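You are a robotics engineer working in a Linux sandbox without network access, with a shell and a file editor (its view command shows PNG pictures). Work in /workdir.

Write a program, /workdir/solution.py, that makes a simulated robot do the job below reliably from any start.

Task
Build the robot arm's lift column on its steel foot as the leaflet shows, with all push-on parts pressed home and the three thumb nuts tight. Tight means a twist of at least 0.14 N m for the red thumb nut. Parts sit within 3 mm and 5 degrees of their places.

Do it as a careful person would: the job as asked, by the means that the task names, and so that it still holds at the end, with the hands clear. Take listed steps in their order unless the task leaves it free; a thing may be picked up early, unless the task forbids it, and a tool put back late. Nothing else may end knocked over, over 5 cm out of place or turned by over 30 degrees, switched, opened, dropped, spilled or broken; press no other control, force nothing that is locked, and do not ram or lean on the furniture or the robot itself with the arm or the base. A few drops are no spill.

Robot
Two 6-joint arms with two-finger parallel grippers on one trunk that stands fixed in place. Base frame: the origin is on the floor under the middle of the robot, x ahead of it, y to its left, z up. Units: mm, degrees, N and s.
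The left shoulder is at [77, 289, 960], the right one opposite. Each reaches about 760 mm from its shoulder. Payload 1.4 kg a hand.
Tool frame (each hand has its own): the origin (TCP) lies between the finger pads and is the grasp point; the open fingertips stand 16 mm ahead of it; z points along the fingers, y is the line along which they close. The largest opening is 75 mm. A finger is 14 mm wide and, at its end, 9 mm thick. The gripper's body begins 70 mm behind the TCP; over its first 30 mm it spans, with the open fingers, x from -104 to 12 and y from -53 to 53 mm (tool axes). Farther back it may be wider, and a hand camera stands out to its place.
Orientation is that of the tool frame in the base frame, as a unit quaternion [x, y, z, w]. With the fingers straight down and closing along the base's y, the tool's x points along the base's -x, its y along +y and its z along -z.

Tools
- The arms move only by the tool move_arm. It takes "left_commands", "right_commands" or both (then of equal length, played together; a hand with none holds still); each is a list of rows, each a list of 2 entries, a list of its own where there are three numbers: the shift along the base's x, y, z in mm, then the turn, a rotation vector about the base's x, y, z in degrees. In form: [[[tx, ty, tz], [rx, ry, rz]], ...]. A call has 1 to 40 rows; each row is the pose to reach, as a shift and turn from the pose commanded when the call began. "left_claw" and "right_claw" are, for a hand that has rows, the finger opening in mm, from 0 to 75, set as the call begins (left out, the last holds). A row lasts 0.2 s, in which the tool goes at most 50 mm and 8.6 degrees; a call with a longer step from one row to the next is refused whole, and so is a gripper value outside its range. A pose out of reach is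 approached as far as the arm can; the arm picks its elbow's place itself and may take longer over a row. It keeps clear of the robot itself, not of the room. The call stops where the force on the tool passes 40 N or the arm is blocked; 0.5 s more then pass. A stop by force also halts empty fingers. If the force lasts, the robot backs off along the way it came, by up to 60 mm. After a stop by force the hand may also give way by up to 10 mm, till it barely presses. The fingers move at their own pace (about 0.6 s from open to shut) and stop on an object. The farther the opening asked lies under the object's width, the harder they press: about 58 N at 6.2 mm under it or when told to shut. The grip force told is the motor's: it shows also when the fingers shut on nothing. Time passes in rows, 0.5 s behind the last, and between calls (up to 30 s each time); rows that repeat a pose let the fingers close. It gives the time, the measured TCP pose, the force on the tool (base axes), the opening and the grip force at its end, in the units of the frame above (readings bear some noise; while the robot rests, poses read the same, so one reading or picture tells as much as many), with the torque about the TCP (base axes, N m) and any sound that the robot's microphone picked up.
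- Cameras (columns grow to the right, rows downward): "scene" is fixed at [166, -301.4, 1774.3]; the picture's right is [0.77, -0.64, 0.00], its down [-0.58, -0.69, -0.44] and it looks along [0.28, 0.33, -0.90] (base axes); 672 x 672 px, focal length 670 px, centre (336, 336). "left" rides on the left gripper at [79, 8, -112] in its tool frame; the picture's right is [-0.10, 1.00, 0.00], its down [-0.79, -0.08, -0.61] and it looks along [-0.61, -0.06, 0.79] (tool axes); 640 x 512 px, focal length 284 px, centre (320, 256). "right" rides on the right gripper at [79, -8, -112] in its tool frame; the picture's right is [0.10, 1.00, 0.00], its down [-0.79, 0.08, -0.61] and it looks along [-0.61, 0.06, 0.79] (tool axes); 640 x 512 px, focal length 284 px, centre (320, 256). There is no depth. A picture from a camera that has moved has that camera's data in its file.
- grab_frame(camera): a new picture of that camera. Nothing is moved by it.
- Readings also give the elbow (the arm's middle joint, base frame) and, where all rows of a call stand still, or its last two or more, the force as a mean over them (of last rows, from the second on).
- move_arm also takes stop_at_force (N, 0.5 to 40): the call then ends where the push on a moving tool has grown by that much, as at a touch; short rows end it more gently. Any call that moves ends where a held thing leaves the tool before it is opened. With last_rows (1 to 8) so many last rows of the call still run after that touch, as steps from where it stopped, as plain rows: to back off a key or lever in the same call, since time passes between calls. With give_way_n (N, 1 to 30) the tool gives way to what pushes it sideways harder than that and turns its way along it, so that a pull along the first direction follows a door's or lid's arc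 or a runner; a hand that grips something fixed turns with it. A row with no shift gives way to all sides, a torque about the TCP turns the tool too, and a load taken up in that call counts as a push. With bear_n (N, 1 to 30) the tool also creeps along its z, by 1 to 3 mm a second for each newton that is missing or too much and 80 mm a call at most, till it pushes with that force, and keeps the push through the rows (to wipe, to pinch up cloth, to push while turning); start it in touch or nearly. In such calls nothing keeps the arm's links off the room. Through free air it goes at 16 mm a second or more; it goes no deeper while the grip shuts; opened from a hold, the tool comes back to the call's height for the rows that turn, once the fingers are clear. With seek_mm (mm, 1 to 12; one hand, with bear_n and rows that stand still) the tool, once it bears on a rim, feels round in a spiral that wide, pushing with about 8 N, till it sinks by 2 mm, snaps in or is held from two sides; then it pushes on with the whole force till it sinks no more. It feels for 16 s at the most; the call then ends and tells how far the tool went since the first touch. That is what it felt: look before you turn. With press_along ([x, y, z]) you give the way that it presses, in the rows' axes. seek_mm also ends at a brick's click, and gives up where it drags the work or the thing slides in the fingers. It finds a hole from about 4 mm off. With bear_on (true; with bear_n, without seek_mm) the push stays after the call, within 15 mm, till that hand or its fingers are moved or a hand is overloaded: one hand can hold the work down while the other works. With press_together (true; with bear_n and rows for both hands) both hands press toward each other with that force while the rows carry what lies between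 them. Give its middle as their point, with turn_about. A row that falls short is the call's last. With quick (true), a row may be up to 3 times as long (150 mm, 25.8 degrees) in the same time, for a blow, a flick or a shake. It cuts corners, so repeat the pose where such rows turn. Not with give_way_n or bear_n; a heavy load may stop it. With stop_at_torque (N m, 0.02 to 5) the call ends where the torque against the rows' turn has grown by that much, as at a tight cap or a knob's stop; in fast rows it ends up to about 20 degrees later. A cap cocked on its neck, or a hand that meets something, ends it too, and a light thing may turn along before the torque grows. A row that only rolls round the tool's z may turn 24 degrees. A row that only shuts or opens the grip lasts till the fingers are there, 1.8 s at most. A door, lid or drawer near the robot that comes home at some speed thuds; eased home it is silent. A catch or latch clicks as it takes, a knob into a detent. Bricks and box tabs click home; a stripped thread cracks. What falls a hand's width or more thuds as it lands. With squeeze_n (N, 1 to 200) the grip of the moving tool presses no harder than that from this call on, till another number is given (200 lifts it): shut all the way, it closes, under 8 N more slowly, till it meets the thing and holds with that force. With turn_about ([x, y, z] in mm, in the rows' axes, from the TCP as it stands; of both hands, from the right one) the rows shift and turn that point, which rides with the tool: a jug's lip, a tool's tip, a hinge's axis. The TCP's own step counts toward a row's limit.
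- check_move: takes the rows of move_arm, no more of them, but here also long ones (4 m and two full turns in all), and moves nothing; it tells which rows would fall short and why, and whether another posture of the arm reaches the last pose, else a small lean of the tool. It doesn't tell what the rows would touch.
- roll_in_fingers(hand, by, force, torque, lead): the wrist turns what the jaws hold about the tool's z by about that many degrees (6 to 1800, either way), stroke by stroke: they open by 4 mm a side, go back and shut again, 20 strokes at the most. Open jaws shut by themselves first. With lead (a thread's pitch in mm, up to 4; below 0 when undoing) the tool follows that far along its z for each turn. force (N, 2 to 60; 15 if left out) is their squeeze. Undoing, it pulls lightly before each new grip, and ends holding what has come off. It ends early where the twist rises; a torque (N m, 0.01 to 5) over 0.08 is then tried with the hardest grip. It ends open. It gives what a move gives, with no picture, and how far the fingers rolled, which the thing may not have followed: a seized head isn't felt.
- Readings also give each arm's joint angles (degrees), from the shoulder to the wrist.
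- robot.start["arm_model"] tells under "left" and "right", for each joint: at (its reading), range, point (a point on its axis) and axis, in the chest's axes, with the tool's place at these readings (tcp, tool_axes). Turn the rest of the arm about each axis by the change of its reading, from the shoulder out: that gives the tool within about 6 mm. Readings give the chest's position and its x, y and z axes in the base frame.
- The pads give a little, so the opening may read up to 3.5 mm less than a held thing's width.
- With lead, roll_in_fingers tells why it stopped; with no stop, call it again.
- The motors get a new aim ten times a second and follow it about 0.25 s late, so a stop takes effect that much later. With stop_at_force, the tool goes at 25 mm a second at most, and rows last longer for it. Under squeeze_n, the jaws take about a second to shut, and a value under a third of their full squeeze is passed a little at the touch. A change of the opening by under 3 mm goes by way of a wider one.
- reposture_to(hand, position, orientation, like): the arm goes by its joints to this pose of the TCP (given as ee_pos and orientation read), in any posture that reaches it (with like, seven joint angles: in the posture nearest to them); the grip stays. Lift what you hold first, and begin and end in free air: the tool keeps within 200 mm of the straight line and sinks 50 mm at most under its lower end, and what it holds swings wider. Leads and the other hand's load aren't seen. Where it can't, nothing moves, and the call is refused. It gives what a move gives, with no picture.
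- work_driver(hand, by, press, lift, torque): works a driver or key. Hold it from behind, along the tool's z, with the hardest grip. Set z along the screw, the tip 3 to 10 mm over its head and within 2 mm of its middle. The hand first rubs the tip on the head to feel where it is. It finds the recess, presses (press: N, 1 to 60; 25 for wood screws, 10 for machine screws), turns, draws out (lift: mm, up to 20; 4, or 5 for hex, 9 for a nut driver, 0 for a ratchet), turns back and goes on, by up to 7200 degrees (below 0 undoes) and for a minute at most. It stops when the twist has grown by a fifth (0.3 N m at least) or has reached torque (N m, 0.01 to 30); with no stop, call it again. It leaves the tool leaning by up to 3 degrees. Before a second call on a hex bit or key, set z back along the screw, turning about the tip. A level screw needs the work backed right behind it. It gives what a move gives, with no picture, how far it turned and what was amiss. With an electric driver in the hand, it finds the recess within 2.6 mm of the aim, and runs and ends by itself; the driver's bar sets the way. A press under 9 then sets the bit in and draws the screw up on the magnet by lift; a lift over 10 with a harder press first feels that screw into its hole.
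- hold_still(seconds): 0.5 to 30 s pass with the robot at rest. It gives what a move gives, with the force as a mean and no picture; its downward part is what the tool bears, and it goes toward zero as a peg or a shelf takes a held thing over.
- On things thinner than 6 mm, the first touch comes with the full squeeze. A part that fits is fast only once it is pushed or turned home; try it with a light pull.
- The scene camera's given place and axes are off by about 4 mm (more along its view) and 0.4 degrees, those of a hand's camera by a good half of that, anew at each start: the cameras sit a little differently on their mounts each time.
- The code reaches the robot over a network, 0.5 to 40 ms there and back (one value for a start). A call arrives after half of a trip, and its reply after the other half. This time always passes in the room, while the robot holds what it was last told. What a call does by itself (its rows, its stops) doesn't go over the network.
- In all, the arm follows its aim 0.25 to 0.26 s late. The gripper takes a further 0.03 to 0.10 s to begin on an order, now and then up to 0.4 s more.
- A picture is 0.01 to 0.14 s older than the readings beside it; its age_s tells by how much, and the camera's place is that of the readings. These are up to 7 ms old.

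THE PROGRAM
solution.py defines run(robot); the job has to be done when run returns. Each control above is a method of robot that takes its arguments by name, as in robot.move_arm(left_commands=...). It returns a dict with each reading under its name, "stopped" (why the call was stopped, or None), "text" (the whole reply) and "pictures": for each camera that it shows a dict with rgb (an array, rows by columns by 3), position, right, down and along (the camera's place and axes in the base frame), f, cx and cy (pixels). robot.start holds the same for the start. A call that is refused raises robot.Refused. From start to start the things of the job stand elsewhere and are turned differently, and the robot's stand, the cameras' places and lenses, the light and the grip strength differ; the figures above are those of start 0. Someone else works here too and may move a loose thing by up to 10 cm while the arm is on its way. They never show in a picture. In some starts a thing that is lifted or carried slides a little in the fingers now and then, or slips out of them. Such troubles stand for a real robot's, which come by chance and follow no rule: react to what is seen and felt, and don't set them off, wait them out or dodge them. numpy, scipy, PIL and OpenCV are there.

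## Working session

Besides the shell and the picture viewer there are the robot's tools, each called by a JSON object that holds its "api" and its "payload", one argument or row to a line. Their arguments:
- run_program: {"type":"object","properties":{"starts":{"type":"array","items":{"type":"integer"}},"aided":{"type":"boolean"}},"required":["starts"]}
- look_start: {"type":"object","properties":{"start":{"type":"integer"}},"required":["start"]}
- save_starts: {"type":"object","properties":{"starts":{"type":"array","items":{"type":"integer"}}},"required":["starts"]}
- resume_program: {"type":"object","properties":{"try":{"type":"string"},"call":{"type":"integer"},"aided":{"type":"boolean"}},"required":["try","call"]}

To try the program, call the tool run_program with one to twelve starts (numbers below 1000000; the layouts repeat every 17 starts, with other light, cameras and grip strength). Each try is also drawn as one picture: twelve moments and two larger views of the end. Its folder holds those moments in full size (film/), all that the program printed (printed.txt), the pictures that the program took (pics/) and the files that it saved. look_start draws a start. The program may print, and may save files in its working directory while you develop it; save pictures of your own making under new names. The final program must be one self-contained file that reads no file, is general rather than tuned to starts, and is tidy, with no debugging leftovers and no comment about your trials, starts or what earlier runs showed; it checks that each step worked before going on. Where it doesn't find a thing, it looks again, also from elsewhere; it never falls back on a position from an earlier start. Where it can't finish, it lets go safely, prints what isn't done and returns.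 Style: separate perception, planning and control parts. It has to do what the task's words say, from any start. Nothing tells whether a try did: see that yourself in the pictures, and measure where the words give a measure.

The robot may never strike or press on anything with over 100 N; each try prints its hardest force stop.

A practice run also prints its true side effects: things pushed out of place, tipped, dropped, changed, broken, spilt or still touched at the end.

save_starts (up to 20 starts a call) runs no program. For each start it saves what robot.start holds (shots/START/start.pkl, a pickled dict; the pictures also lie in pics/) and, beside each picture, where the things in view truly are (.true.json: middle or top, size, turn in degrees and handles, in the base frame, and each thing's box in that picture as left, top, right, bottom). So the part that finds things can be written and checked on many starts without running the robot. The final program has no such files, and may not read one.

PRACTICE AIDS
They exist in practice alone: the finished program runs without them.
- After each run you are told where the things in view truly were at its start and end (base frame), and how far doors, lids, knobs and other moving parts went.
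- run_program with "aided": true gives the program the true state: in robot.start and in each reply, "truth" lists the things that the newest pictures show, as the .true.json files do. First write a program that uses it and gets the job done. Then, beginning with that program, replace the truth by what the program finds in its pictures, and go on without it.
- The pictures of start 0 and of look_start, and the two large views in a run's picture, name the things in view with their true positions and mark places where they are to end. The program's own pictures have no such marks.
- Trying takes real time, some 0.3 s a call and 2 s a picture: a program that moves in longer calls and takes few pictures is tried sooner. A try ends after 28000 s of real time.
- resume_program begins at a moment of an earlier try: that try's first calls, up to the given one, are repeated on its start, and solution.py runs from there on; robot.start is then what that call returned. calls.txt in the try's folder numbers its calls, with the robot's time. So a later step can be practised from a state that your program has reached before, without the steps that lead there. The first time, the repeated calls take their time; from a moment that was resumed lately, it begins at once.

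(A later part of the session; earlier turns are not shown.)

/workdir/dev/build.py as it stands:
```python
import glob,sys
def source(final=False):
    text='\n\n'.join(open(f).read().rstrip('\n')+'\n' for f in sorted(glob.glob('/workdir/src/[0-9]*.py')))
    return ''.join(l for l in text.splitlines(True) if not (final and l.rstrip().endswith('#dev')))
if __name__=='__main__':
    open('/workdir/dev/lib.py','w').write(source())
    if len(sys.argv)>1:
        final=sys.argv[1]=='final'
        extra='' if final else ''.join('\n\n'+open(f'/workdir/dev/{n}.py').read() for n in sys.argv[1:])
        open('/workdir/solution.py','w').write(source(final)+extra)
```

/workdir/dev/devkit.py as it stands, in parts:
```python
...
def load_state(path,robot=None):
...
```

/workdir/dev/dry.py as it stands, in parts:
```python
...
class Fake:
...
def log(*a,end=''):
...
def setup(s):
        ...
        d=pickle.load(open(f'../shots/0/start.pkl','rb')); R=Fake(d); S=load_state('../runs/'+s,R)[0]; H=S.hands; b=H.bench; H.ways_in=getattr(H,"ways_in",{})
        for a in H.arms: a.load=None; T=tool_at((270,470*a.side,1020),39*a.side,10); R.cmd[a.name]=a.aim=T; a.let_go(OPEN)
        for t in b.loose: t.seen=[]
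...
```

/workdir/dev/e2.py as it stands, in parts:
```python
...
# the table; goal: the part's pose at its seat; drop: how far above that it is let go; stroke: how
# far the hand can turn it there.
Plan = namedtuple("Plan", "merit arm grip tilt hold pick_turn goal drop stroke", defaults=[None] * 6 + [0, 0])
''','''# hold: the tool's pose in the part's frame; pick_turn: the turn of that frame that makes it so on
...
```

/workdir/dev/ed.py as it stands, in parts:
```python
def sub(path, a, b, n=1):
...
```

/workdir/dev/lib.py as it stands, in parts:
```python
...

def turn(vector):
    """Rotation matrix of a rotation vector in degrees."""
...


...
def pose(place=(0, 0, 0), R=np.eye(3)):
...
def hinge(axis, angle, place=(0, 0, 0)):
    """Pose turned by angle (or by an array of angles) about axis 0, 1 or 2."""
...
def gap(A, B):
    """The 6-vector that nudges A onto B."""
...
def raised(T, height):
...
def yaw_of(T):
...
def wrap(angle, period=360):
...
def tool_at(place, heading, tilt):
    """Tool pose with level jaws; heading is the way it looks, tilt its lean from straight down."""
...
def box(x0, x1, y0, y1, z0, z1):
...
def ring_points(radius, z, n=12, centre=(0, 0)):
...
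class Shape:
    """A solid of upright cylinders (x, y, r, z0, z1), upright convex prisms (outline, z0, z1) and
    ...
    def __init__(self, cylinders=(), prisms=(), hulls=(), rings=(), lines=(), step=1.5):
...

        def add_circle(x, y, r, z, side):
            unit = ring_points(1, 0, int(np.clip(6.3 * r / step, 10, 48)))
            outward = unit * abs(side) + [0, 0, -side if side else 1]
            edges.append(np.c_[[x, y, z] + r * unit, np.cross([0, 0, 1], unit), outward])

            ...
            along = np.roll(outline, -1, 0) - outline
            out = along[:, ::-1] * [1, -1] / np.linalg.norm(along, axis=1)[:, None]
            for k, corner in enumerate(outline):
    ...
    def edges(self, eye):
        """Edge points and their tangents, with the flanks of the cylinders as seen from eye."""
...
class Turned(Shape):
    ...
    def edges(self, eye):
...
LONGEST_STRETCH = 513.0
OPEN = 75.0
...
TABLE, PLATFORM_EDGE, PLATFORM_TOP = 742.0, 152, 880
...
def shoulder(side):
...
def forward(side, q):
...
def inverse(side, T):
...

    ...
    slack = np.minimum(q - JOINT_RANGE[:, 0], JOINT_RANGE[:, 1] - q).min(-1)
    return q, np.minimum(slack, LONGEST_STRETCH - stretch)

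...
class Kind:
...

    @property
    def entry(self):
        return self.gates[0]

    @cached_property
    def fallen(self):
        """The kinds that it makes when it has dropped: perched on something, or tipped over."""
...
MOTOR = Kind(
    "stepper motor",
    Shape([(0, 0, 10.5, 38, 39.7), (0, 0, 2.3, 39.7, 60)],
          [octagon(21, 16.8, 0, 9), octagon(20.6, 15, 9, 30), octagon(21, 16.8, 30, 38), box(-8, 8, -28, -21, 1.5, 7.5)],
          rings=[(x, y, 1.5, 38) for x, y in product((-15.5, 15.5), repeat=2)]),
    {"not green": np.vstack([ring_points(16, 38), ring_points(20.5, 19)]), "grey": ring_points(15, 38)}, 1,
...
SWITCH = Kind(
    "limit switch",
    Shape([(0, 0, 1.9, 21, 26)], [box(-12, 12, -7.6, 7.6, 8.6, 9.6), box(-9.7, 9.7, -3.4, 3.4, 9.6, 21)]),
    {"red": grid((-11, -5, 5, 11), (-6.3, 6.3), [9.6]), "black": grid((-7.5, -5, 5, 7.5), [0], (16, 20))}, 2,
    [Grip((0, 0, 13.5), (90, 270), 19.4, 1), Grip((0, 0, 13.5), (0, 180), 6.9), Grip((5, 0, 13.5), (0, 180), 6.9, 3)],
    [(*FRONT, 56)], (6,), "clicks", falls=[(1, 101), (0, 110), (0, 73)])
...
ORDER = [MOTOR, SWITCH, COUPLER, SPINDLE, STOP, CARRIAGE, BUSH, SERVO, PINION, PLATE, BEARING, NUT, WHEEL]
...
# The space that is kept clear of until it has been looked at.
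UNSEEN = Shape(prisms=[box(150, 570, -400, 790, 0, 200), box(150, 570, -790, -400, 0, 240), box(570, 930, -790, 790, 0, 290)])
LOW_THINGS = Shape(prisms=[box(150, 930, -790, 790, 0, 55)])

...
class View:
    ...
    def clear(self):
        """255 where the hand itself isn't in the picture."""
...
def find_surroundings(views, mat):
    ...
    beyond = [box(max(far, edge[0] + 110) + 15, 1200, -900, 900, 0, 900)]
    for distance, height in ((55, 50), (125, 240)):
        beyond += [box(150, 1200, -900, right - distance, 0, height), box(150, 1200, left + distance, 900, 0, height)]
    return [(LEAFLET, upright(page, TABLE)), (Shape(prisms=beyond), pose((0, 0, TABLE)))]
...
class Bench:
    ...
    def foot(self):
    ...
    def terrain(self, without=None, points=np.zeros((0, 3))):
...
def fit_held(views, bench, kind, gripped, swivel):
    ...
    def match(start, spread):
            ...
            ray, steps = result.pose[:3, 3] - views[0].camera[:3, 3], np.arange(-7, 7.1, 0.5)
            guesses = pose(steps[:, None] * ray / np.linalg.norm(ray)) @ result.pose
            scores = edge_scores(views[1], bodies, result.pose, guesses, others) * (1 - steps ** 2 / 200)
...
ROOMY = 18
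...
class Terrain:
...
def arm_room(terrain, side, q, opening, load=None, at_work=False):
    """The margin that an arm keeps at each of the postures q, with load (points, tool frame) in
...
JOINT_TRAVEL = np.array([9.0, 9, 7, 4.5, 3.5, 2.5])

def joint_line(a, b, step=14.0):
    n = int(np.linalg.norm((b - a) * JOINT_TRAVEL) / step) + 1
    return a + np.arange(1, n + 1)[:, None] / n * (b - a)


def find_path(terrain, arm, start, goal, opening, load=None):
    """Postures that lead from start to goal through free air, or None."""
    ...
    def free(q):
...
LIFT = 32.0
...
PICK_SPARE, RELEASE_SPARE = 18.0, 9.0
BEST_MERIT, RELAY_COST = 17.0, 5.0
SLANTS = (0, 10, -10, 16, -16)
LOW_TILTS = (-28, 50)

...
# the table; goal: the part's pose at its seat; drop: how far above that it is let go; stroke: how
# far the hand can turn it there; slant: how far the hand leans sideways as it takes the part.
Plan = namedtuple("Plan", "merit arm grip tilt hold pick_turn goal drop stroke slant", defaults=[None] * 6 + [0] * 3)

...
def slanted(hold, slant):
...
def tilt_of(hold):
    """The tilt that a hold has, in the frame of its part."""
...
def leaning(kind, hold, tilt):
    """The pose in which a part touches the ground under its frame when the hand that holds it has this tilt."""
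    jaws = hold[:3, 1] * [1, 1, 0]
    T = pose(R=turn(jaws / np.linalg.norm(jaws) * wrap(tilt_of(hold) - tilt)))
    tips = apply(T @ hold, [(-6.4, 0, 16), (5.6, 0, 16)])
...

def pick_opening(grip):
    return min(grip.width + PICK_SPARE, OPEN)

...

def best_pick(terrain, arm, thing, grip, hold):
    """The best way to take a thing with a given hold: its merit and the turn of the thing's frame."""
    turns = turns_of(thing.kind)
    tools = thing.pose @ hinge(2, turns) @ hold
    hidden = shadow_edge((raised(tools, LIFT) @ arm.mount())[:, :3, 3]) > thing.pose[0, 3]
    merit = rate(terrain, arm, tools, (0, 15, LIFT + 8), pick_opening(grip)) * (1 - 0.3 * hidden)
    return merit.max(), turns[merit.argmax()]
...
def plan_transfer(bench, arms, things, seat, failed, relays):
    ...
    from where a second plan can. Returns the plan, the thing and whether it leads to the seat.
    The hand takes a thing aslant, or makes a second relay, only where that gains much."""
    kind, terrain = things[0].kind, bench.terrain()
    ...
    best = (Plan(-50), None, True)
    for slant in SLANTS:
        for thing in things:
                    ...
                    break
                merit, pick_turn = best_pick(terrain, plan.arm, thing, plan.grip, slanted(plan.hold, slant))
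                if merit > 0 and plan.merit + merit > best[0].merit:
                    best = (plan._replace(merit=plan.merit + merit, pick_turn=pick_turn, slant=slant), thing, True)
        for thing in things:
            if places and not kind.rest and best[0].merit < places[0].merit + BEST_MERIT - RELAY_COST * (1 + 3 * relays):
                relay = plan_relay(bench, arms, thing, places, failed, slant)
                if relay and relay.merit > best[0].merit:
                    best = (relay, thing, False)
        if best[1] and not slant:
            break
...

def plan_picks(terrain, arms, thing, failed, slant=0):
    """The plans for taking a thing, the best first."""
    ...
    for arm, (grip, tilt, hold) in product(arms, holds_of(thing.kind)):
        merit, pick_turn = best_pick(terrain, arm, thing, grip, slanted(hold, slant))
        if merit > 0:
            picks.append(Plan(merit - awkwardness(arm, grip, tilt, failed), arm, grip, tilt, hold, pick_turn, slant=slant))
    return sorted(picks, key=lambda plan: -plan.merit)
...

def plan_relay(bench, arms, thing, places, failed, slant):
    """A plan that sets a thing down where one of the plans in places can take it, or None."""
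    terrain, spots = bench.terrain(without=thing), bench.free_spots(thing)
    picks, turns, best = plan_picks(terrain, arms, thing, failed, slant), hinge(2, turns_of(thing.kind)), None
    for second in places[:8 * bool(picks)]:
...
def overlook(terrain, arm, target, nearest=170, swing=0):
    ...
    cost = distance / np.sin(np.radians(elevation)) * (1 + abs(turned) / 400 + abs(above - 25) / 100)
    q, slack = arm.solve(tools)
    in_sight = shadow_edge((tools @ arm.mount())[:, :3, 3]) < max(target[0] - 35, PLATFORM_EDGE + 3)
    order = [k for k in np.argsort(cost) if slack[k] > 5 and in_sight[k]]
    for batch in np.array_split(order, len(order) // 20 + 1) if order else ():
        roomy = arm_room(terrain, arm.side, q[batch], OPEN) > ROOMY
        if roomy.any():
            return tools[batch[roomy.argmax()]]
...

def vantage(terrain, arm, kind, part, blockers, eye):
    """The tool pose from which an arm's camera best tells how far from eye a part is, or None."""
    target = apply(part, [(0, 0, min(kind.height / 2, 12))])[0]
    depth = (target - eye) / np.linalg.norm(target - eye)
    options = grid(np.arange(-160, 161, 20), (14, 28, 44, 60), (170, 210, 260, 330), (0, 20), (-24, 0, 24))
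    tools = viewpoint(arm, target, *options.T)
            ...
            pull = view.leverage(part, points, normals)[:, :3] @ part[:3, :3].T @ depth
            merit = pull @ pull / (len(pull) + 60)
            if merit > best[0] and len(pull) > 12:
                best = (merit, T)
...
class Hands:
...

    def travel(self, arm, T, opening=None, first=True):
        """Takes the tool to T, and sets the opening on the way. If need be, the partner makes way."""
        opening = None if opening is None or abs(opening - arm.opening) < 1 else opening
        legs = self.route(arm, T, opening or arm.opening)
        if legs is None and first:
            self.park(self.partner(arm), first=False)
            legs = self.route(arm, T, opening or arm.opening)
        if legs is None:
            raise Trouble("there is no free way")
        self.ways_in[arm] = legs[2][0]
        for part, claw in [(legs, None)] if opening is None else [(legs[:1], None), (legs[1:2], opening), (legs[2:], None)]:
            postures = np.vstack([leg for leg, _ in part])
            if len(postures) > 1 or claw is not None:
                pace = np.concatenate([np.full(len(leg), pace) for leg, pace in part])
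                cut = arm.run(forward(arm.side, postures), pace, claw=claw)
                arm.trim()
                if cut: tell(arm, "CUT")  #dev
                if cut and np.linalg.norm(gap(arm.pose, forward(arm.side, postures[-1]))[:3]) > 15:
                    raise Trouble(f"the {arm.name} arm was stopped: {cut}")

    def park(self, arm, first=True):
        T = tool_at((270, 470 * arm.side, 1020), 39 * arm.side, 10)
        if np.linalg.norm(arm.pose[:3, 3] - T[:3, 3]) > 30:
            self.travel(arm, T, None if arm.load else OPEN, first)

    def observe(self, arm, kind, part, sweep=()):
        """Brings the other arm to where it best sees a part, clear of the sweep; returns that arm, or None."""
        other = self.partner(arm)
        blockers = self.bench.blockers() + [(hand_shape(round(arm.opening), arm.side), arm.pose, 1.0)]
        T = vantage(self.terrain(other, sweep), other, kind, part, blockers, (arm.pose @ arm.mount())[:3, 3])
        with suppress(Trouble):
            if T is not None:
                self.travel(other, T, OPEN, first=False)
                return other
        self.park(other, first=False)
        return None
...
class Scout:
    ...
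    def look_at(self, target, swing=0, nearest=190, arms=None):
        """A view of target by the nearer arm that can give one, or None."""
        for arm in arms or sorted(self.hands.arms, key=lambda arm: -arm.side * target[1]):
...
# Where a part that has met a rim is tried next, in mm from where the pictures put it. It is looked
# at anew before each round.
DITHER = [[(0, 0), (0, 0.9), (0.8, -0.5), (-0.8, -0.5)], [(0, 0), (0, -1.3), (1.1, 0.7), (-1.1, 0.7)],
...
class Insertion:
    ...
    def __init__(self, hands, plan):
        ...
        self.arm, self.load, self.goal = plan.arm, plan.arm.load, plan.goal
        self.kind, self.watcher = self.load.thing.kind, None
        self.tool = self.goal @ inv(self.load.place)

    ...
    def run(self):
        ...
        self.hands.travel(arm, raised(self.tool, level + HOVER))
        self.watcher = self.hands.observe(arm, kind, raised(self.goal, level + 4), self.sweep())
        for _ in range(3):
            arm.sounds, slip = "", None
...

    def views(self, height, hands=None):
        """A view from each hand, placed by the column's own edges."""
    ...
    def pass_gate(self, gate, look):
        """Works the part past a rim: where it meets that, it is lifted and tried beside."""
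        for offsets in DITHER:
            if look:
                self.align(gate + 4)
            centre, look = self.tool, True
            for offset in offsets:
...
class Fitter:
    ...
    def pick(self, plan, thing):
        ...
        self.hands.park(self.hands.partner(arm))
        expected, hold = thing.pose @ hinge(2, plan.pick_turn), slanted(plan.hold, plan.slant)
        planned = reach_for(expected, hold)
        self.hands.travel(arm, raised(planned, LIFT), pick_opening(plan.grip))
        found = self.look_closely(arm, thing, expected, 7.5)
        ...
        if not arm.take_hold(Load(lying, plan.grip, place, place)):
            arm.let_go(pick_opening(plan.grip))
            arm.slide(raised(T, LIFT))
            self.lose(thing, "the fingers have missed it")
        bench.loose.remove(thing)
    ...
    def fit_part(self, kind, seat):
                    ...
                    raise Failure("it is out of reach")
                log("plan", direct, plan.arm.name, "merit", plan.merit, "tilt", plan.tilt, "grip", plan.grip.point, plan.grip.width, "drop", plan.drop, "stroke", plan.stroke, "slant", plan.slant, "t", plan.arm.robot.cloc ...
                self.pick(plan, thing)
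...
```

View /workdir/runs/033_start98/film.png

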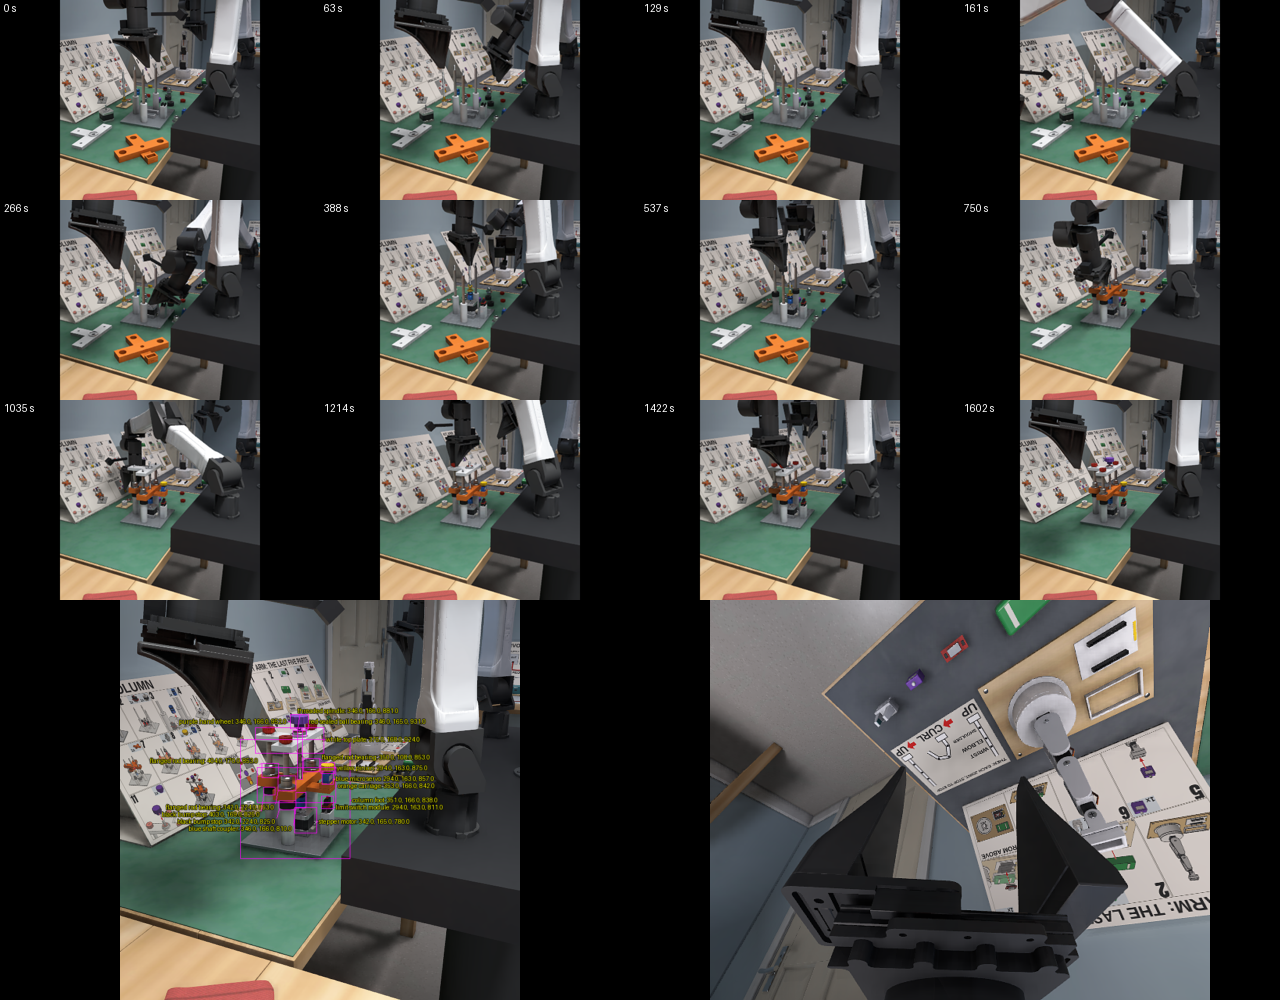

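```bash
cd /workdir/dev; ls ../shots | tr '\n' ' '; python - <<'E'
import json,glob
for s in (13,):
    for c in ('scene','right'):
        for t in json.load(open(f'../shots/{s}/pics/000_{c}.true.json'))['things']:
            if t['centre'][1]<-230: print(c,{k:v for k,v in t.items() if k in('name','centre','size','foot_top_z')})
E
python - <<'E'
import cv2,numpy as np
a=cv2.imread('/workdir/runs/033_start98/pics/000_scene.png'); b=cv2.imread('/workdir/runs/033_start98/pics/000_right.png')
import json
j=json.load(open('/workdir/runs/033_start98/pics/000_scene.json')); print({k:j[k] for k in j})
cv2.imwrite('/workdir/tmp/a.png',np.hstack([a,cv2.copyMakeBorder(b,0,160,0,0,0)]))
E
```

```text
0 1 10 11 12 13 14 15 16 2 3 4 5 6 7 8 9 {'position': [-19.4, 911.5, 1107.4], 'right': [-0.9154, -0.4025, 0.0], 'down': [-0.1376, 0.3129, -0.9398], 'along': [0.3782, -0.8603, -0.3418], 'f': 815.4, 'cx': 336.0, 'cy': 336.0, 'age_s': 0.026}
```

View /workdir/tmp/a.png

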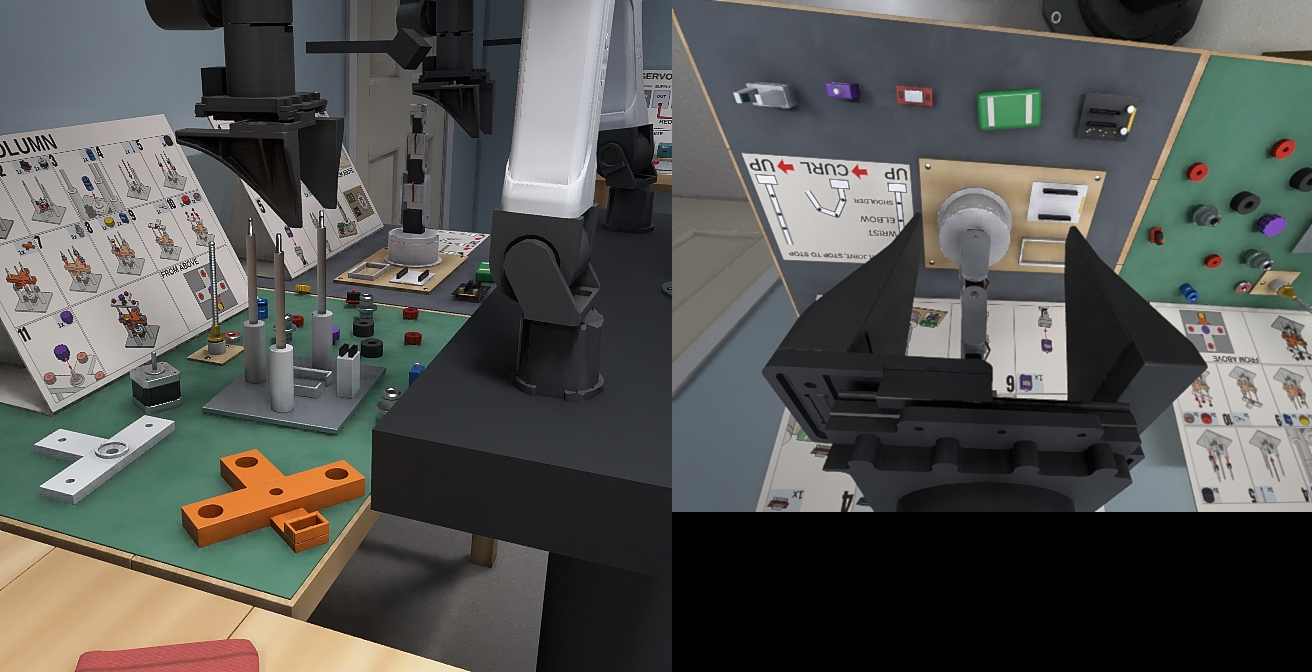

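```bash
cd /workdir/dev; cat > t68.py <<'E'
from dry import *
def cam(run,c):
    j=json.load(open(f'{run}/pics/000_{c}.json')); return np.array(j['position']),np.array([j['right'],j['down'],j['along']]).T,j['f'],np.array([j['cx'],j['cy']])
def ray(c,uv): p,R,f,cc=c; d=R@np.r_[(np.array(uv)-cc)/f,1]; return p,d/np.linalg.norm(d)
run='../runs/033_start98'; s=cam(run,'scene'); r=cam(run,'right')
p,d=ray(r,(977-672,222)); base=p+d*(742+45-p[2])/d[2]; print('base (right cam)',base)
p,d=ray(s,(414,236)); b2=p+d*(742+45-p[2])/d[2]; print('base (scene)',b2)
p,d=ray(s,(422,104)); t=(base[:2]-p[:2])@d[:2]/(d[:2]@d[:2]); print('top',p+t*d)
R=Fake(pickle.load(open('../shots/0/start.pkl','rb'))); S=load_state('../runs/033_start98/state7.pkl',R)[0]; print(S.bench.mat)
E
python t68.py
```

```text
base (right cam) [ 403.35 -409.01  787.  ]
base (scene) [ 415.51 -413.95  787.  ]
top [ 407.32 -407.72 1008.43]
[[ 192. -166.]
 [ 732.  480.]]
```

```bash
cd /workdir/dev; cp -r ../src ../tmp/src_033; cat ed.py; cat > e4.py <<'E'
from ed import sub
# stretch slack
sub('20',"    return q, np.minimum(slack, LONGEST_STRETCH - stretch)","    return q, np.minimum(slack, (LONGEST_STRETCH - stretch) / 2)")
# keep-outs
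sub('30',"UNSEEN = Shape(prisms=[box(150, 570, -400, 790, 0, 200), box(150, 570, -790, -400, 0, 240), box(570, 930, -790, 790, 0, 290)])",
"""UNSEEN = Shape(prisms=[box(150, 570, -400, 790, 0, 200), box(150, 570, -790, -400, 0, 240),
                       box(340, 570, -790, -350, 0, 285), box(570, 930, -790, 790, 0, 290)])""")
sub('43',"""    for distance, height in ((55, 50), (125, 240)):
        beyond += [box(150, 1200, -900, right - distance, 0, height), box(150, 1200, left + distance, 900, 0, height)]""",
"""    for near, distance, height in ((150, 55, 50), (150, 125, 240), (340, 170, 285)):
        beyond += [box(near, 1200, -900, right - distance, 0, height), box(near, 1200, left + distance, 900, 0, height)]""")
# paths
s=open('../src/50_terrain.py').read()
s=s[:s.index('def find_path')]+'''def distance_between(a, b):
    return np.linalg.norm((a - b) * JOINT_TRAVEL, axis=-1)


def joint_line(a, b, step=14.0):
    n = int(distance_between(a, b) / step) + 1
    return a + np.arange(1, n + 1)[:, None] / n * (b - a)


def find_path(terrain, arm, start, goal, opening, load=None):
    """Postures that lead from start to goal through free air, or None. Two trees of routes grow
    from the ends till they meet."""
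    side, ends = arm.side, np.array([start, goal])
    end_room = arm_room(terrain, side, ends, opening, load)

    def free_way(a, b):
        """The postures on the line from a to b, as far as it is free."""
        way = joint_line(a, b)
        needed = (end_room * 0.6 + 0.12 * (distance_between(way[:, None], ends) - 30).clip(0)).min(1).clip(None, ROOMY)
        for first in range(0, len(way), 10):
            tight = arm_room(terrain, side, way[first:first + 10], opening, load) < needed[first:first + 10].round()
            if tight.any():
                return way[:first + tight.argmax()], False
        return way, True

    def grow(tree, target):
        route = min(tree, key=lambda route: distance_between(route[-1], target))
        way, arrived = free_way(route[-1], target)
        if arrived or len(way) > 2:
            tree.append(route + [target if arrived else way[-2]])
        return arrived, len(way) > 2

    def shortened(route):
        for k in range(len(route) - 1, 0, -1):
            way, arrived = free_way(route[0], route[k])
            if arrived or k == 1:
                return [joint_line(route[0], route[k])] + (shortened(route[k:]) if k + 1 < len(route) else [])

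    chance, trees = np.random.default_rng(0), [[[start]], [[goal]]]
    met = grow(trees[0], goal)[0] and grow(trees[1], goal)[0]
    for attempt in range(500):
        if met:
            return np.vstack(shortened(trees[0][-1] + trees[1][-1][-2::-1]))
        near, far = trees[::(-1) ** attempt]
        around = near[0][0] + chance.uniform(size=(12, 1)) ** 2 * (far[0][0] - near[0][0])
        places = forward(side, around + chance.normal(0, 4 + attempt / 12, (12, 6)))
        vias, slack = arm.solve(raised(places, chance.uniform(0, 200, 12)))
        if (slack > 2).any() and any(grow(near, vias[np.argmax(slack > 2)])):
            met = grow(far, near[-1][-1])[0]
    return None


# Directions (back, across, up), and the degrees by which the tool tilts for each mm.
WAYS_OUT = [(0, 0, 1, 0), (0, 0, 1, 0.12), (0, 0, 1, 0.25), (0.2, 0, 1, 0.18), (0.4, 0, 1, 0), (1, 0, 1, 0), (1, 0, 0.3, 0),
            (-0.5, 0, 1, 0), (-1, 0, 0.4, 0), (0.4, 0.5, 1, 0), (0.4, -0.5, 1, 0), (1, 0.5, 0.5, 0), (1, -0.5, 0.5, 0)]
# The degrees by which the joints turn for each mm, as the arm rises about its shoulder.
LIFTS = [(0, -0.13, 0, 0.13, 0, 0), (0, -0.13, 0, 0, 0, 0)]


def way_out(terrain, arm, T, opening, widest, load=None):
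    """Postures on a line from the tool pose T out to where there is room to travel with the
    widest opening. Where the wrist needs it, the tool tilts on the way."""
    start, lengths = arm.solve(T[None])[0], np.arange(0, 200, 7.0)
    if arm_room(terrain, arm.side, start, widest, load)[0] >= ROOMY:
        return start
    axes, ways = np.array([np.cross([0, 0, 1], T[:3, 1]), T[:3, 1], [0, 0, 1]]), []
    for *direction, tilting in WAYS_OUT:
        shifts = np.outer(lengths, direction @ axes / np.linalg.norm(direction @ axes))
        ways.append((pose(shifts) @ T @ hinge(1, -tilting * lengths), 4 * tilting))
    ways += [(forward(arm.side, start + np.outer(lengths, rates)), 2) for rates in LIFTS]
    best = (-np.inf, start)
    for poses, drawback in ways:
        q, slack = arm.solve(poses)
        q = q[:np.argmax(np.r_[slack, -np.inf] < min(0.5, slack[0] - 0.3))]
        open_air = arm_room(terrain, arm.side, q, widest, load)
        q = q[:np.argmax(open_air.clip(None, ROOMY)) + 1]
        room = arm_room(terrain, arm.side, q, opening, load, at_work=True)
        squeezed = (np.maximum.accumulate(room) - room)[room < 9].sum() + 6 * (room[1:] < 0).sum()
        merit = min(open_air.max(), ROOMY) - 1.5 * squeezed - 0.15 * len(q) - 0.5 * (room < 6).sum()
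        merit -= 500 * (open_air.max() < 0) + drawback
        if merit > best[0]:
            best = (merit, q)
        if merit > ROOMY - 2.5:
            break
    return best[1]
'''
s=s.replace('''def joint_line(a, b, step=14.0):
    n = int(np.linalg.norm((b - a) * JOINT_TRAVEL) / step) + 1
    return a + np.arange(1, n + 1)[:, None] / n * (b - a)


''','')
open('../src/50_terrain.py','w').write(s)
# narrow opening
sub('55',"SLANTS = (0, 10, -10, 16, -16)\n","""# Ways to come at a part: how far the hand leans sideways, and by how much the jaws are wider than the part.
Approach = namedtuple("Approach", "slant spare")
PLAIN, NARROW = Approach(0, PICK_SPARE), Approach(0, 10.0)
SLANTED = [Approach(slant, PICK_SPARE) for slant in (10, -10, 16, -16)]
""")
sub('55','''# far the hand can turn it there; slant: how far the hand leans sideways as it takes the part.
Plan = namedtuple("Plan", "merit arm grip tilt hold pick_turn goal drop stroke slant", defaults=[None] * 6 + [0] * 3)''',
'''# far the hand can turn it there.
Plan = namedtuple("Plan", "merit arm grip tilt hold pick_turn goal drop stroke approach", defaults=[None] * 6 + [0, 0, PLAIN])''')
sub('55','''def pick_opening(grip):
    return min(grip.width + PICK_SPARE, OPEN)''','''def pick_opening(grip, approach=PLAIN):
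    return min(grip.width + approach.spare, OPEN)''')
sub('55','''def best_pick(terrain, arm, thing, grip, hold):''','''def best_pick(terrain, arm, thing, grip, hold, approach):''')
sub('55','''    tools = thing.pose @ hinge(2, turns) @ hold
''','''    tools = thing.pose @ hinge(2, turns) @ slanted(hold, approach.slant)
''')
sub('55','''(0, 15, LIFT + 8), pick_opening(grip)) * (1 - 0.3 * hidden)''','''(0, 15, LIFT + 8), pick_opening(grip, approach)) * (1 - 0.3 * hidden)''')
sub('55','''    The hand takes a thing aslant, or makes a second relay, only where that gains much."""''','''    The hand comes narrow or aslant only where it can't come plainly, and makes a second relay
    only where that gains much."""''')
sub('55',"    for slant in SLANTS:","    for approach in (PLAIN, NARROW, *SLANTED):")
sub('55',"plan.grip, slanted(plan.hold, slant))","plan.grip, plan.hold, approach)")
sub('55',"pick_turn=pick_turn, slant=slant), thing, True)","pick_turn=pick_turn, approach=approach), thing, True)")
sub('55',"places, failed, slant)\n                if relay","places, failed, approach)\n                if relay")
sub('55',"        if best[1] and not slant:","        if best[1] and not approach.slant:")
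sub('55',"def plan_picks(terrain, arms, thing, failed, slant=0):","def plan_picks(terrain, arms, thing, failed, approach=PLAIN):")
sub('55',"grip, slanted(hold, slant))","grip, hold, approach)")
sub('55',"hold, pick_turn, slant=slant))","hold, pick_turn, approach=approach))")
sub('55',"def plan_relay(bench, arms, thing, places, failed, slant):","def plan_relay(bench, arms, thing, places, failed, approach):")
sub('55',"plan_picks(terrain, arms, thing, failed, slant), hinge","plan_picks(terrain, arms, thing, failed, approach), hinge")
sub('88',"slanted(plan.hold, plan.slant)","slanted(plan.hold, plan.approach.slant)")
sub('88',"self.hands.travel(arm, raised(planned, LIFT), pick_opening(plan.grip))","self.hands.travel(arm, raised(planned, LIFT), pick_opening(plan.grip, plan.approach))")
sub('88',"            arm.let_go(pick_opening(plan.grip))\n            arm.slide(raised(T, LIFT))\n            self.lose","            arm.let_go(pick_opening(plan.grip, plan.approach))\n            arm.slide(raised(T, LIFT))\n            self.lose")
sub('88','"slant", plan.slant,','"slant", (plan.approach != PLAIN) * tuple(plan.approach),')
# vantage anew
sub('58','''def vantage(terrain, arm, kind, part, blockers, eye):
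    """The tool pose from which an arm's camera best tells how far from eye a part is, or None."""''','''def vantage(terrain, arm, kind, part, blockers, eye, shunned):
    """The tool pose from which an arm's camera best tells how far from eye a part is, or None.
    It keeps away from the places in shunned."""''')
sub('58','''    q, slack = arm.solve(tools)
    options, tools, q = options[slack > 5], tools[slack > 5], q[slack > 5]
''','''    q, slack = arm.solve(tools)
    usable = slack > 5
    for place in shunned:
        usable &= unit((tools @ arm.mount())[:, :3, 3] - target) @ unit(place - target) < np.cos(np.radians(25))
    options, tools, q = options[usable], tools[usable], q[usable]
''')
sub('58',"    depth = (target - eye) / np.linalg.norm(target - eye)\n","    depth = unit(target - eye)\n")
sub('58',"            merit = pull @ pull / (len(pull) + 60)\n","            merit = pull @ pull / (len(pull) + 60) * (0.75 if option[1] < 20 else 1)\n")
sub('10','''def turn(vector):''','''def unit(vectors):
    return vectors / np.linalg.norm(vectors, axis=-1, keepdims=True)


def turn(vector):''')
sub('10','''            unit = ring_points(1, 0, int(np.clip(6.3 * r / step, 10, 48)))
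            outward = unit * abs(side) + [0, 0, -side if side else 1]
            edges.append(np.c_[[x, y, z] + r * unit, np.cross([0, 0, 1], unit), outward])''','''            rays = ring_points(1, 0, int(np.clip(6.3 * r / step, 10, 48)))
            outward = rays * abs(side) + [0, 0, -side if side else 1]
            edges.append(np.c_[[x, y, z] + r * rays, np.cross([0, 0, 1], rays), outward])''')
sub('10',"out = along[:, ::-1] * [1, -1] / np.linalg.norm(along, axis=1)[:, None]","out = unit(along[:, ::-1] * [1, -1])")
sub('50',"direction @ axes / np.linalg.norm(direction @ axes)","unit(direction @ axes)")
sub('49',"pose(steps[:, None] * ray / np.linalg.norm(ray)) @ result.pose","pose(np.outer(steps, unit(ray))) @ result.pose")
sub('55','''    jaws = hold[:3, 1] * [1, 1, 0]
    T = pose(R=turn(jaws / np.linalg.norm(jaws) * wrap(tilt_of(hold) - tilt)))''','''    T = pose(R=turn(unit(hold[:3, 1] * [1, 1, 0]) * wrap(tilt_of(hold) - tilt)))''')
sub('75',"    def observe(self, arm, kind, part, sweep=()):","    def observe(self, arm, kind, part, sweep=(), shunned=()):")
sub('75',"(arm.pose @ arm.mount())[:3, 3])","arm.eye, shunned)")
sub('70','''    @property
    def cargo(self):''','''    @property
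    def eye(self):
        return (self.pose @ self.mount())[:3, 3]

    @property
    def cargo(self):''')
sub('85',"        self.kind, self.watcher = self.load.thing.kind, None\n","        self.kind, self.watcher, self.watched_from = self.load.thing.kind, None, []\n")
sub('85',"        self.watcher = self.hands.observe(arm, kind, raised(self.goal, level + 4), self.sweep())\n","        self.watch(level + 4)\n")
sub('85','''    def views(self, height, hands=None):''','''    def watch(self, height):
        """Brings the other hand's camera to a side from which it hasn't yet seen the part, which is about so high."""
        self.watcher = self.hands.observe(self.arm, self.kind, raised(self.goal, height), self.sweep(), self.watched_from)
        if self.watcher:
            self.watched_from.append(self.watcher.eye)

    def views(self, height, hands=None):''')
sub('85','''        for offsets in DITHER:
            if look:''','''        for offsets in DITHER:
            if offsets is not DITHER[0]:
                self.watch(gate + 4)
            if look:''')
sub('85',"# at anew before each round.","# at anew, from another side, before each round.")
# travel
s=open('../src/75_hands.py').read()
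a=s.index('    def travel('); b=s.index('    def observe(')
s=s[:a]+'''    def travel(self, arm, T, opening=None, first=True):
        """Takes the tool to T, and sets the opening of an empty hand on the way. If need be, the partner makes way."""
        for _ in range(2):
            claw = None if opening is None or arm.load or abs(opening - arm.opening) < 1 else opening
            legs = self.route(arm, T, claw or arm.opening)
            if legs is None and first:
                self.park(self.partner(arm), first=False)
                legs = self.route(arm, T, claw or arm.opening)
            if legs is None:
                raise Trouble("there is no free way")
            self.ways_in[arm] = legs[2][0]
            cut = self.follow(arm, legs) if claw is None else \\
                self.follow(arm, legs[:1]) or self.follow(arm, legs[1:2], claw) or self.follow(arm, legs[2:])
            if not cut:
                return
            if "force" in cut or "blocked" in cut:
                break
        raise Trouble(f"the {arm.name} arm was stopped: {cut}")

    def follow(self, arm, legs, claw=None):
        """Runs through legs of a route. Tells why the arm has stopped well short of their end, if it has."""
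        poses = forward(arm.side, np.vstack([postures for postures, _ in legs]))
        if len(poses) == 1 and claw is None:
            return None
        cut = arm.run(poses, np.concatenate([np.full(len(postures), pace) for postures, pace in legs]), claw=claw)
        arm.trim()
        if cut: log("CUT", cut)  #dev
        return cut if np.linalg.norm(gap(arm.pose, poses[-1])[:3]) > 15 else None

    def park(self, arm, first=True):
        T = tool_at((265, 470 * arm.side, 1050), 39 * arm.side, 16)
        if np.linalg.norm(arm.pose[:3, 3] - T[:3, 3]) > 30:
            self.travel(arm, T, OPEN, first)

'''+s[b:]
open('../src/75_hands.py','w').write(s)
sub('80','''        """A view of target by the nearer arm that can give one, or None."""''','''        """A view of target by the nearer empty hand that can give one, or None."""''')
sub('80',"            if T is not None:\n                with suppress(Trouble):\n                    return self.look_from(arm, T)","            if T is not None and not arm.load:\n                with suppress(Trouble):\n                    return self.look_from(arm, T)")
E
python e4.py && python build.py devkit exp11 && grep -n "joint_line\|JOINT_TRAVEL" lib.py; sed -i 's/tool_at((270,470\*a.side,1020),39\*a.side,10)/tool_at((265,470*a.side,1050),39*a.side,16)/g' dry.py
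(python dry.py 0-19 033_start95/state0.pkl 033_start94/state0.pkl > ../tmp/d1.txt 2>&1 & python dry.py 0-19 033_start110/state0.pkl 033_start98/state0.pkl > ../tmp/d2.txt 2>&1; wait); cat ../tmp/d1.txt ../tmp/d2.txt
```

```text
def sub(path, a, b, n=1):
    path=path if path.startswith('/') else [p for p in __import__('glob').glob(f'/workdir/src/{path}*')][0]
    s=open(path).read(); assert s.count(a)>=1, (path,a); assert n==0 or s.count(a)==n,(path,a,s.count(a)); open(path,'w').write(s.replace(a,b))
1253:JOINT_TRAVEL = np.array([9.0, 9, 7, 4.5, 3.5, 2.5])
1257:    return np.linalg.norm((a - b) * JOINT_TRAVEL, axis=-1)
1260:def joint_line(a, b, step=14.0):
1273:        way = joint_line(a, b)
1292:                return [joint_line(route[0], route[k])] + (shortened(route[k:]) if k + 1 < len(route) else [])
1879:            out = np.vstack([joint_line(arm.posture, self.ways_in[arm][-1]), self.ways_in[arm][::-1]])
S 033_start95/state0.pkl: moto Rl8 l56 TR 'there is no free way') put_on:2530>run:2127>travel:1893 l56; swit r32; coup r-15; spin r16; stop l-21; stop r-21; stop l-26; carr l16 d45; bear r-18; bear r32; bear l39; serv Rl0 l32; pini r39; plat l45; bear r0 m13 d3; nut r24 s120; nut r24 s144; nut Rr-10 l0 s156; whee r16; | calls 510 t 1199 cpu 189
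S 033_start94/state0.pkl: moto Rl0 r-21; swit Rl-10 r24; coup r-21; spin l8; stop l8 d60; stop l-21 v0.06; stop l24 d60; carr l8 d45; bear l24; bear r60; bear l45 m20; serv r-10; pini l39; plat l8; bear l0 d3; nut l0 s156; nut l8 s156; nut l45 s144 v0.00; whee l16; | calls 475 t 1182 cpu 151
S 033_start110/state0.pkl: moto Rl-26 l60; swit r32; coup r56; spin l39; stop l24 d60; stop l-21 v0.00; stop r51 d45; carr r45; bear l45; bear r32; bear l39; serv l39; pini r51; plat l24; bear r32 d3; nut l51 s120 v0.00; nut r39 s108; nut Rl-26 l16 s132; whee l32; | calls 499 t 1161 cpu 142
S 033_start98/state0.pkl: moto Rl8 r-26; swit r32; coup r-15; spin l16; stop l8 d60; stop l-21 v0.09; stop l0 d45; carr l8 d45; bear l-18; bear r32; bear l-18; serv Rl-10 l32; pini r-15; plat l16; bear r39 d3; nut l0 s156; nut l16 s156; nut l16 s156; whee l8; | calls 469 t 1164 cpu 145
```

```bash
cd /workdir/dev; cat > t69.py <<'E'
from dry import *
import dry
fp=lib.find_path; cases=[]
def find_path(ter,arm,a,b,o,load=None):
    t=time.process_time(); r=fp(ter,arm,a,b,o,load); t=time.process_time()-t
    L=None if r is None else distance_between(np.vstack([a,r])[:-1],r).sum()
    cases.append((t,L,distance_between(a,b)))
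    if r is None or t>0.5:
        print('\n  path',arm.name,round(t,1),L and round(L),round(distance_between(a,b)),a.round(),b.round(),forward(arm.side,a)[:3,3].round(),forward(arm.side,b)[:3,3].round(),arm_room(ter,arm.side,np.array([a,b]),o,load),load is not None)
    return r
lib.find_path=find_path
lo,hi=map(int,sys.argv[1].split('-'))
for s in sys.argv[2:]:
    R,H,F=setup(s)
    for kind,seat in [(k,x) for k in ORDER for x in k.seats][lo:hi]:
        t=time.process_time(); notes.clear(); F.fit_part(kind,seat); print(kind.name[:5],round(time.process_time()-t,1),*notes,end='; ')
print(len(cases),sum(c[0] for c in cases),sum(c[1] or 0 for c in cases),sum(c[2] for c in cases))
E
python t69.py 0-8 033_start95/state0.pkl
```

```text
  path left 0.6 717 474 [-15.  45.  79.  48.   1.   9.] [-65.  54.  60.  59.  -1.  -5.] [477. 182. 814.] [ 262. -123.  829.] [18 18] True

  path left 4.2 None 290 [-63.  27. 129. -31.  -6.  -4.] [-67.  17. 139. -39.  65.  25.] [ 262. -123.  826.] [336.   9. 902.] [18 18] True

  path left 4.9 None 290 [-63.  27. 129. -31.  -6.  -4.] [-67.  17. 139. -39.  65.  25.] [ 262. -123.  826.] [336.   9. 902.] [18 18] True
stepp 51.6 Rl8 l56 TR 'there is no free way') put_on:2530>run:2127>travel:1893 l56; limit 4.4 r32; shaft 3.8 r-15; spind 4.3 r16; bump  8.9 l-21; bump  10.8 r-21; 
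  path left 0.8 1047 770 [ -67.   59.   68.   48.   25. -103.] [-21.  19.  92.  70. -26.  87.] [ 362. -122.  794.] [346.  71. 973.] [24 18] True
bump  11.4 l-26; carri 11.9 l16 d45; 41 13.92176698999998 28072.84641905359 24224.889638636934
```

```bash
cd /workdir/dev; cat > e4.py <<'E'
from ed import sub
sub('50','''    from the ends till they meet."""
    side, ends = arm.side, np.array([start, goal])
''','''    from the ends till they meet; the longer that takes, the less room they need."""
    side, ends, wanted = arm.side, np.array([start, goal]), ROOMY
''')
sub('50',".min(1).clip(None, ROOMY)\n        for first",".min(1).clip(None, wanted)\n        for first")
sub('50','''    for attempt in range(500):
        if met:
            return np.vstack(shortened(trees[0][-1] + trees[1][-1][-2::-1]))
        near, far = trees[::(-1) ** attempt]
''','''    for attempt in range(480):
        if met:
            return np.vstack(shortened(trees[0][-1] + trees[1][-1][-2::-1]))
        (near, far), wanted = trees[::(-1) ** attempt], (ROOMY, 13, 13, 9)[attempt // 120]
''')
sub('50','''            way, arrived = free_way(route[0], route[k])
            if arrived or k == 1:''','''            if k == 1 or free_way(route[0], route[k])[1]:''')
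sub('50',"4 + attempt / 12","4 + attempt % 120 / 5")
sub('75','''        return None if between is None else [(out, 18), (between, 30 if arm.load else 38), (back, 16)]''','''        if between is None:
            return None
        pace = np.interp(arm_room(terrain, arm.side, between, widest, arm.cargo), (9, ROOMY), (16, 30 if arm.load else 38))
        return [(out, 18), (between, pace), (back, 16)]''')
E
python e4.py && python build.py devkit exp11; python t69.py 0-2 033_start95/state0.pkl; cat > t70.py <<'E'
from dry import *
def real(run):
    R=Fake(pickle.load(open('../shots/0/start.pkl','rb'))); S=load_state('../runs/'+run,R)[0]; H=S.hands
    for a in H.arms:
        for k,v in a.reply.items():
            if k.startswith(a.name): R.r[k]=v
        R.cmd[a.name]=a.aim
    return R,S,H
if __name__=='__main__':
  for run in ['033_start94/state3.pkl','033_start110/error.pkl']:
    R,S,H=real(run); b=H.bench
    if '110' in run: b.unseen.append((LOW_THINGS,pose((0,0,TABLE))))
    for a in H.arms:
        t=time.process_time(); print(a.name,a.posture.round(),end=' ')
        try: H.park(a,first=False); print('ok',R.rows,time.process_time()-t)
        except Trouble as e: print(e)
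E
python t70.py
```

```text
  path left 1.7 809 290 [-63.  27. 129. -31.  -6.  -4.] [-67.  17. 139. -39.  65.  25.] [ 262. -123.  826.] [336.   9. 902.] [18 18] True
stepp 37.6 Rl8 l56; limit 4.3 r32; 9 2.656293646000009 8016.798299945171 5940.921011701485
left [ 26.  -2. 115.  59. -43. -79.] ok 18.5 0.571021244
right [ 69.  67.  37.  72. -15. 106.] ok 66.0 0.8366564329999999
left [39.  1. 94. 76. -0. -0.] ok 0 0.004337216999999782
right [ 12.  74.  32.  75. -10.  96.] ok 32.0 0.9165222629999996
```

```bash
cd /workdir/dev; (python dry.py 0-19 031_start93/state0.pkl 031_start83/state0.pkl > ../tmp/d1.txt 2>&1 & python dry.py 0-19 031_start84/state0.pkl 030_start78/state0.pkl > ../tmp/d2.txt 2>&1; wait); cat ../tmp/d1.txt ../tmp/d2.txt
```

```text
S 031_start93/state0.pkl: moto Rl24 l56; swit r32; coup r56; spin l39; stop l24 d60; stop l-21 v0.00; stop Rr0 l-26; carr r45; bear l45; bear r32; bear l39; serv l39; pini r56; plat l24; bear r32 d3; nut l51 s120 v0.00; nut r39 s108; nut Rl-26 l16 s132 v0.11; whee l32; | calls 514 t 1193 cpu 144
S 031_start83/state0.pkl: moto Rl32 SHAFT l60; swit ERR it is out of reach @; coup r56; spin r39; stop l45 d60; stop r-21; stop l39 d45; carr l45; bear l45; bear r39; bear r51; serv r39; pini l-10; plat l32; bear l45 d3; nut r51 s108; nut r24 s108; nut l24 s120; whee r51; | calls 488 t 1128 cpu 109
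S 031_start84/state0.pkl: moto r-21 m18 d6 SHAFT; swit r32; coup r-15; spin r24; stop r-21; stop r16 d60; stop r16 d60; carr r16 d45; bear r-21; bear r45; bear r51; serv Rr32 r32; pini r-5; plat l24; bear r24 d3; nut r24 s132; nut r0 s156; nut l16 s120; whee r39 slant(-16, 18.0); | calls 473 t 1165 cpu 140
S 030_start78/state0.pkl: moto Rl8 l56; swit r24; coup r-15; spin r16; stop l-21; stop r-21; stop l-21; carr l16 d45; bear r-18; bear r32; bear l39; serv Rl0 l32; pini r39; plat l32; bear r0 d3; nut r24 s120; nut r24 s144; nut Rr-10 l0 s156; whee r16; | calls 497 t 1205 cpu 145
```

```bash
cd /workdir/dev; cat > t66.py <<'E'
from dry import *
R,H,F=setup('031_start83/state0.pkl'); b=H.bench
print(b.foot[:3,3],yaw_of(b.foot),b.mat)
for t in b.loose: print(t.kind.name,t.pose[:2,3].round(),end='; ')
b.loose.remove([t for t in b.loose if t.kind is MOTOR][0]); b.built.append((MOTOR.shape,pose(MOTOR.seats[0])))
t=[t for t in b.loose if t.kind is SWITCH][0]; print(yaw_of(t.pose))
ter=b.terrain(without=t); T2=b.terrain()
for arm in H.arms:
  for grip,tilt,hold in holds_of(SWITCH):
    tools=t.pose@hinge(2,turns_of(SWITCH))@hold
    q,sl=arm.solve(raised(tools[:,None],np.array([0,15,40.]))); sl=sl.min(1)
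    seats=b.foot@pose(SWITCH.seats[0])@hinge(2,turns_of(SWITCH))@hold
    q2,sl2=arm.solve(raised(seats[:,None],np.array([0,21.]))); sl2=sl2.min(1)
    if (sl.max()>-1 or sl2.max()>-1) and (grip.headings[0]==round(yaw_of(hold)+180)%360): print(arm.name,grip.point[0],grip.width,tilt,'pick',sl.max().round(1),q[sl.argmax(),0].round(),best_pick(ter,arm,t,grip,hold,PLAIN)[0].round(),'seat',sl2.max().round(1),round(best_place(T2,arm,SWITCH,b.foot@pose(SWITCH.seats[0]),grip,hold)[0]))
E
python t66.py | grep -v -- '-99.0 seat .* -99$'
```

```text
[443.46  14.46 742.  ] -89.56739223449414 [[ 304. -308.]
 [ 844.  338.]]
stepper motor [595.  63.]; limit switch [ 723. -283.]; shaft coupler [ 488. -100.]; spindle [594. -40.]; bump stop [ 387. -195.]; bump stop [ 391. -119.]; bump stop [ 336. -239.]; carriage [418. 231.]; rod bearing [ 567. -225.]; rod bearing [ 590. -134.]; servo [ 487. -240.]; pinion [342. -65.]; top plate [542. 230.]; ball bearing [336.  41.]; thumb nut [ 468. -287.]; thumb nut [582. 123.]; thumb nut [ 534. -132.]; hand wheel [597.   4.]; rod bearing [ 397. -251.]; 28.311846872607468
left 0 19.4 24 pick -147.1 [-41.  86.  14.  57.  -8. -19.] -99.0 seat 51.3 13
left 0 19.4 32 pick -130.8 [-40.  87.  14.  49. -11. -19.] -99.0 seat 53.3 16
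left 0 19.4 39 pick -117.1 [-39.  88.  14.  42. -14. -18.] -99.0 seat 47.7 16
left 0 19.4 45 pick -105.9 [-39.  89.  14.  35. -16. -17.] -99.0 seat 42.7 16
left 0 19.4 51 pick -95.5 [-39.  90.  14.  27. -18. -15.] -99.0 seat 37.7 16
left 0 19.4 56 pick -87.5 [-38.  91.  14.  21. -19. -14.] -99.0 seat 33.6 16
left 0 19.4 60 pick -82.0 [-38.  93.  14.  16. -20. -12.] -99.0 seat 30.3 16
left 0 6.9 24 pick -165.8 [-43.  86.  14.  72.  23.  70.] -99.0 seat 48.0 11
left 0 6.9 32 pick -160.3 [-45.  87.  14.  69.  30.  70.] -99.0 seat 48.3 13
left 5 6.9 24 pick -166.5 [-43.  86.  14.  72.  23.  70.] -99.0 seat 47.8 3
left 5 6.9 32 pick -160.9 [-44.  87.  14.  69.  30.  70.] -99.0 seat 48.4 15
left 5 6.9 39 pick -156.3 [-46.  87.  14.  67.  37.  70.] -99.0 seat 42.2 3
right 0 19.4 24 pick -53.9 [  4.  85.  14.  71. -22. -64.] -99.0 seat 48.2 13
right 0 19.4 32 pick -46.7 [  6.  85.  14.  67. -29. -64.] -99.0 seat 49.9 16
right 0 19.4 39 pick -40.8 [  8.  86.  14.  64. -36. -64.] -99.0 seat 44.1 16
right 0 19.4 45 pick -35.9 [  9.  87.  14.  61. -42. -64.] -99.0 seat 39.0 16
right 0 19.4 51 pick -31.3 [ 10.  88.  14.  57. -48. -63.] -99.0 seat 33.9 16
right 0 19.4 56 pick -27.5 [ 12.  89.  14.  54. -53. -62.] -99.0 seat 29.6 16
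right 0 19.4 60 pick -24.5 [ 12.  90.  14.  50. -56. -60.] -99.0 seat 26.3 16
right 0 6.9 24 pick -39.7 [ 0. 85. 14. 60. 11. 26.] -99.0 seat 46.9 11
right 0 6.9 32 pick -24.2 [-1. 86. 14. 52. 15. 25.] -99.0 seat 51.6 13
right 5 6.9 24 pick -41.9 [ 0. 85. 14. 60. 11. 26.] -99.0 seat 46.6 3
right 5 6.9 32 pick -26.3 [-1. 86. 14. 52. 15. 25.] -99.0 seat 51.8 13
right 5 6.9 39 pick -13.1 [-2. 87. 14. 44. 18. 24.] -99.0 seat 45.8 3
```

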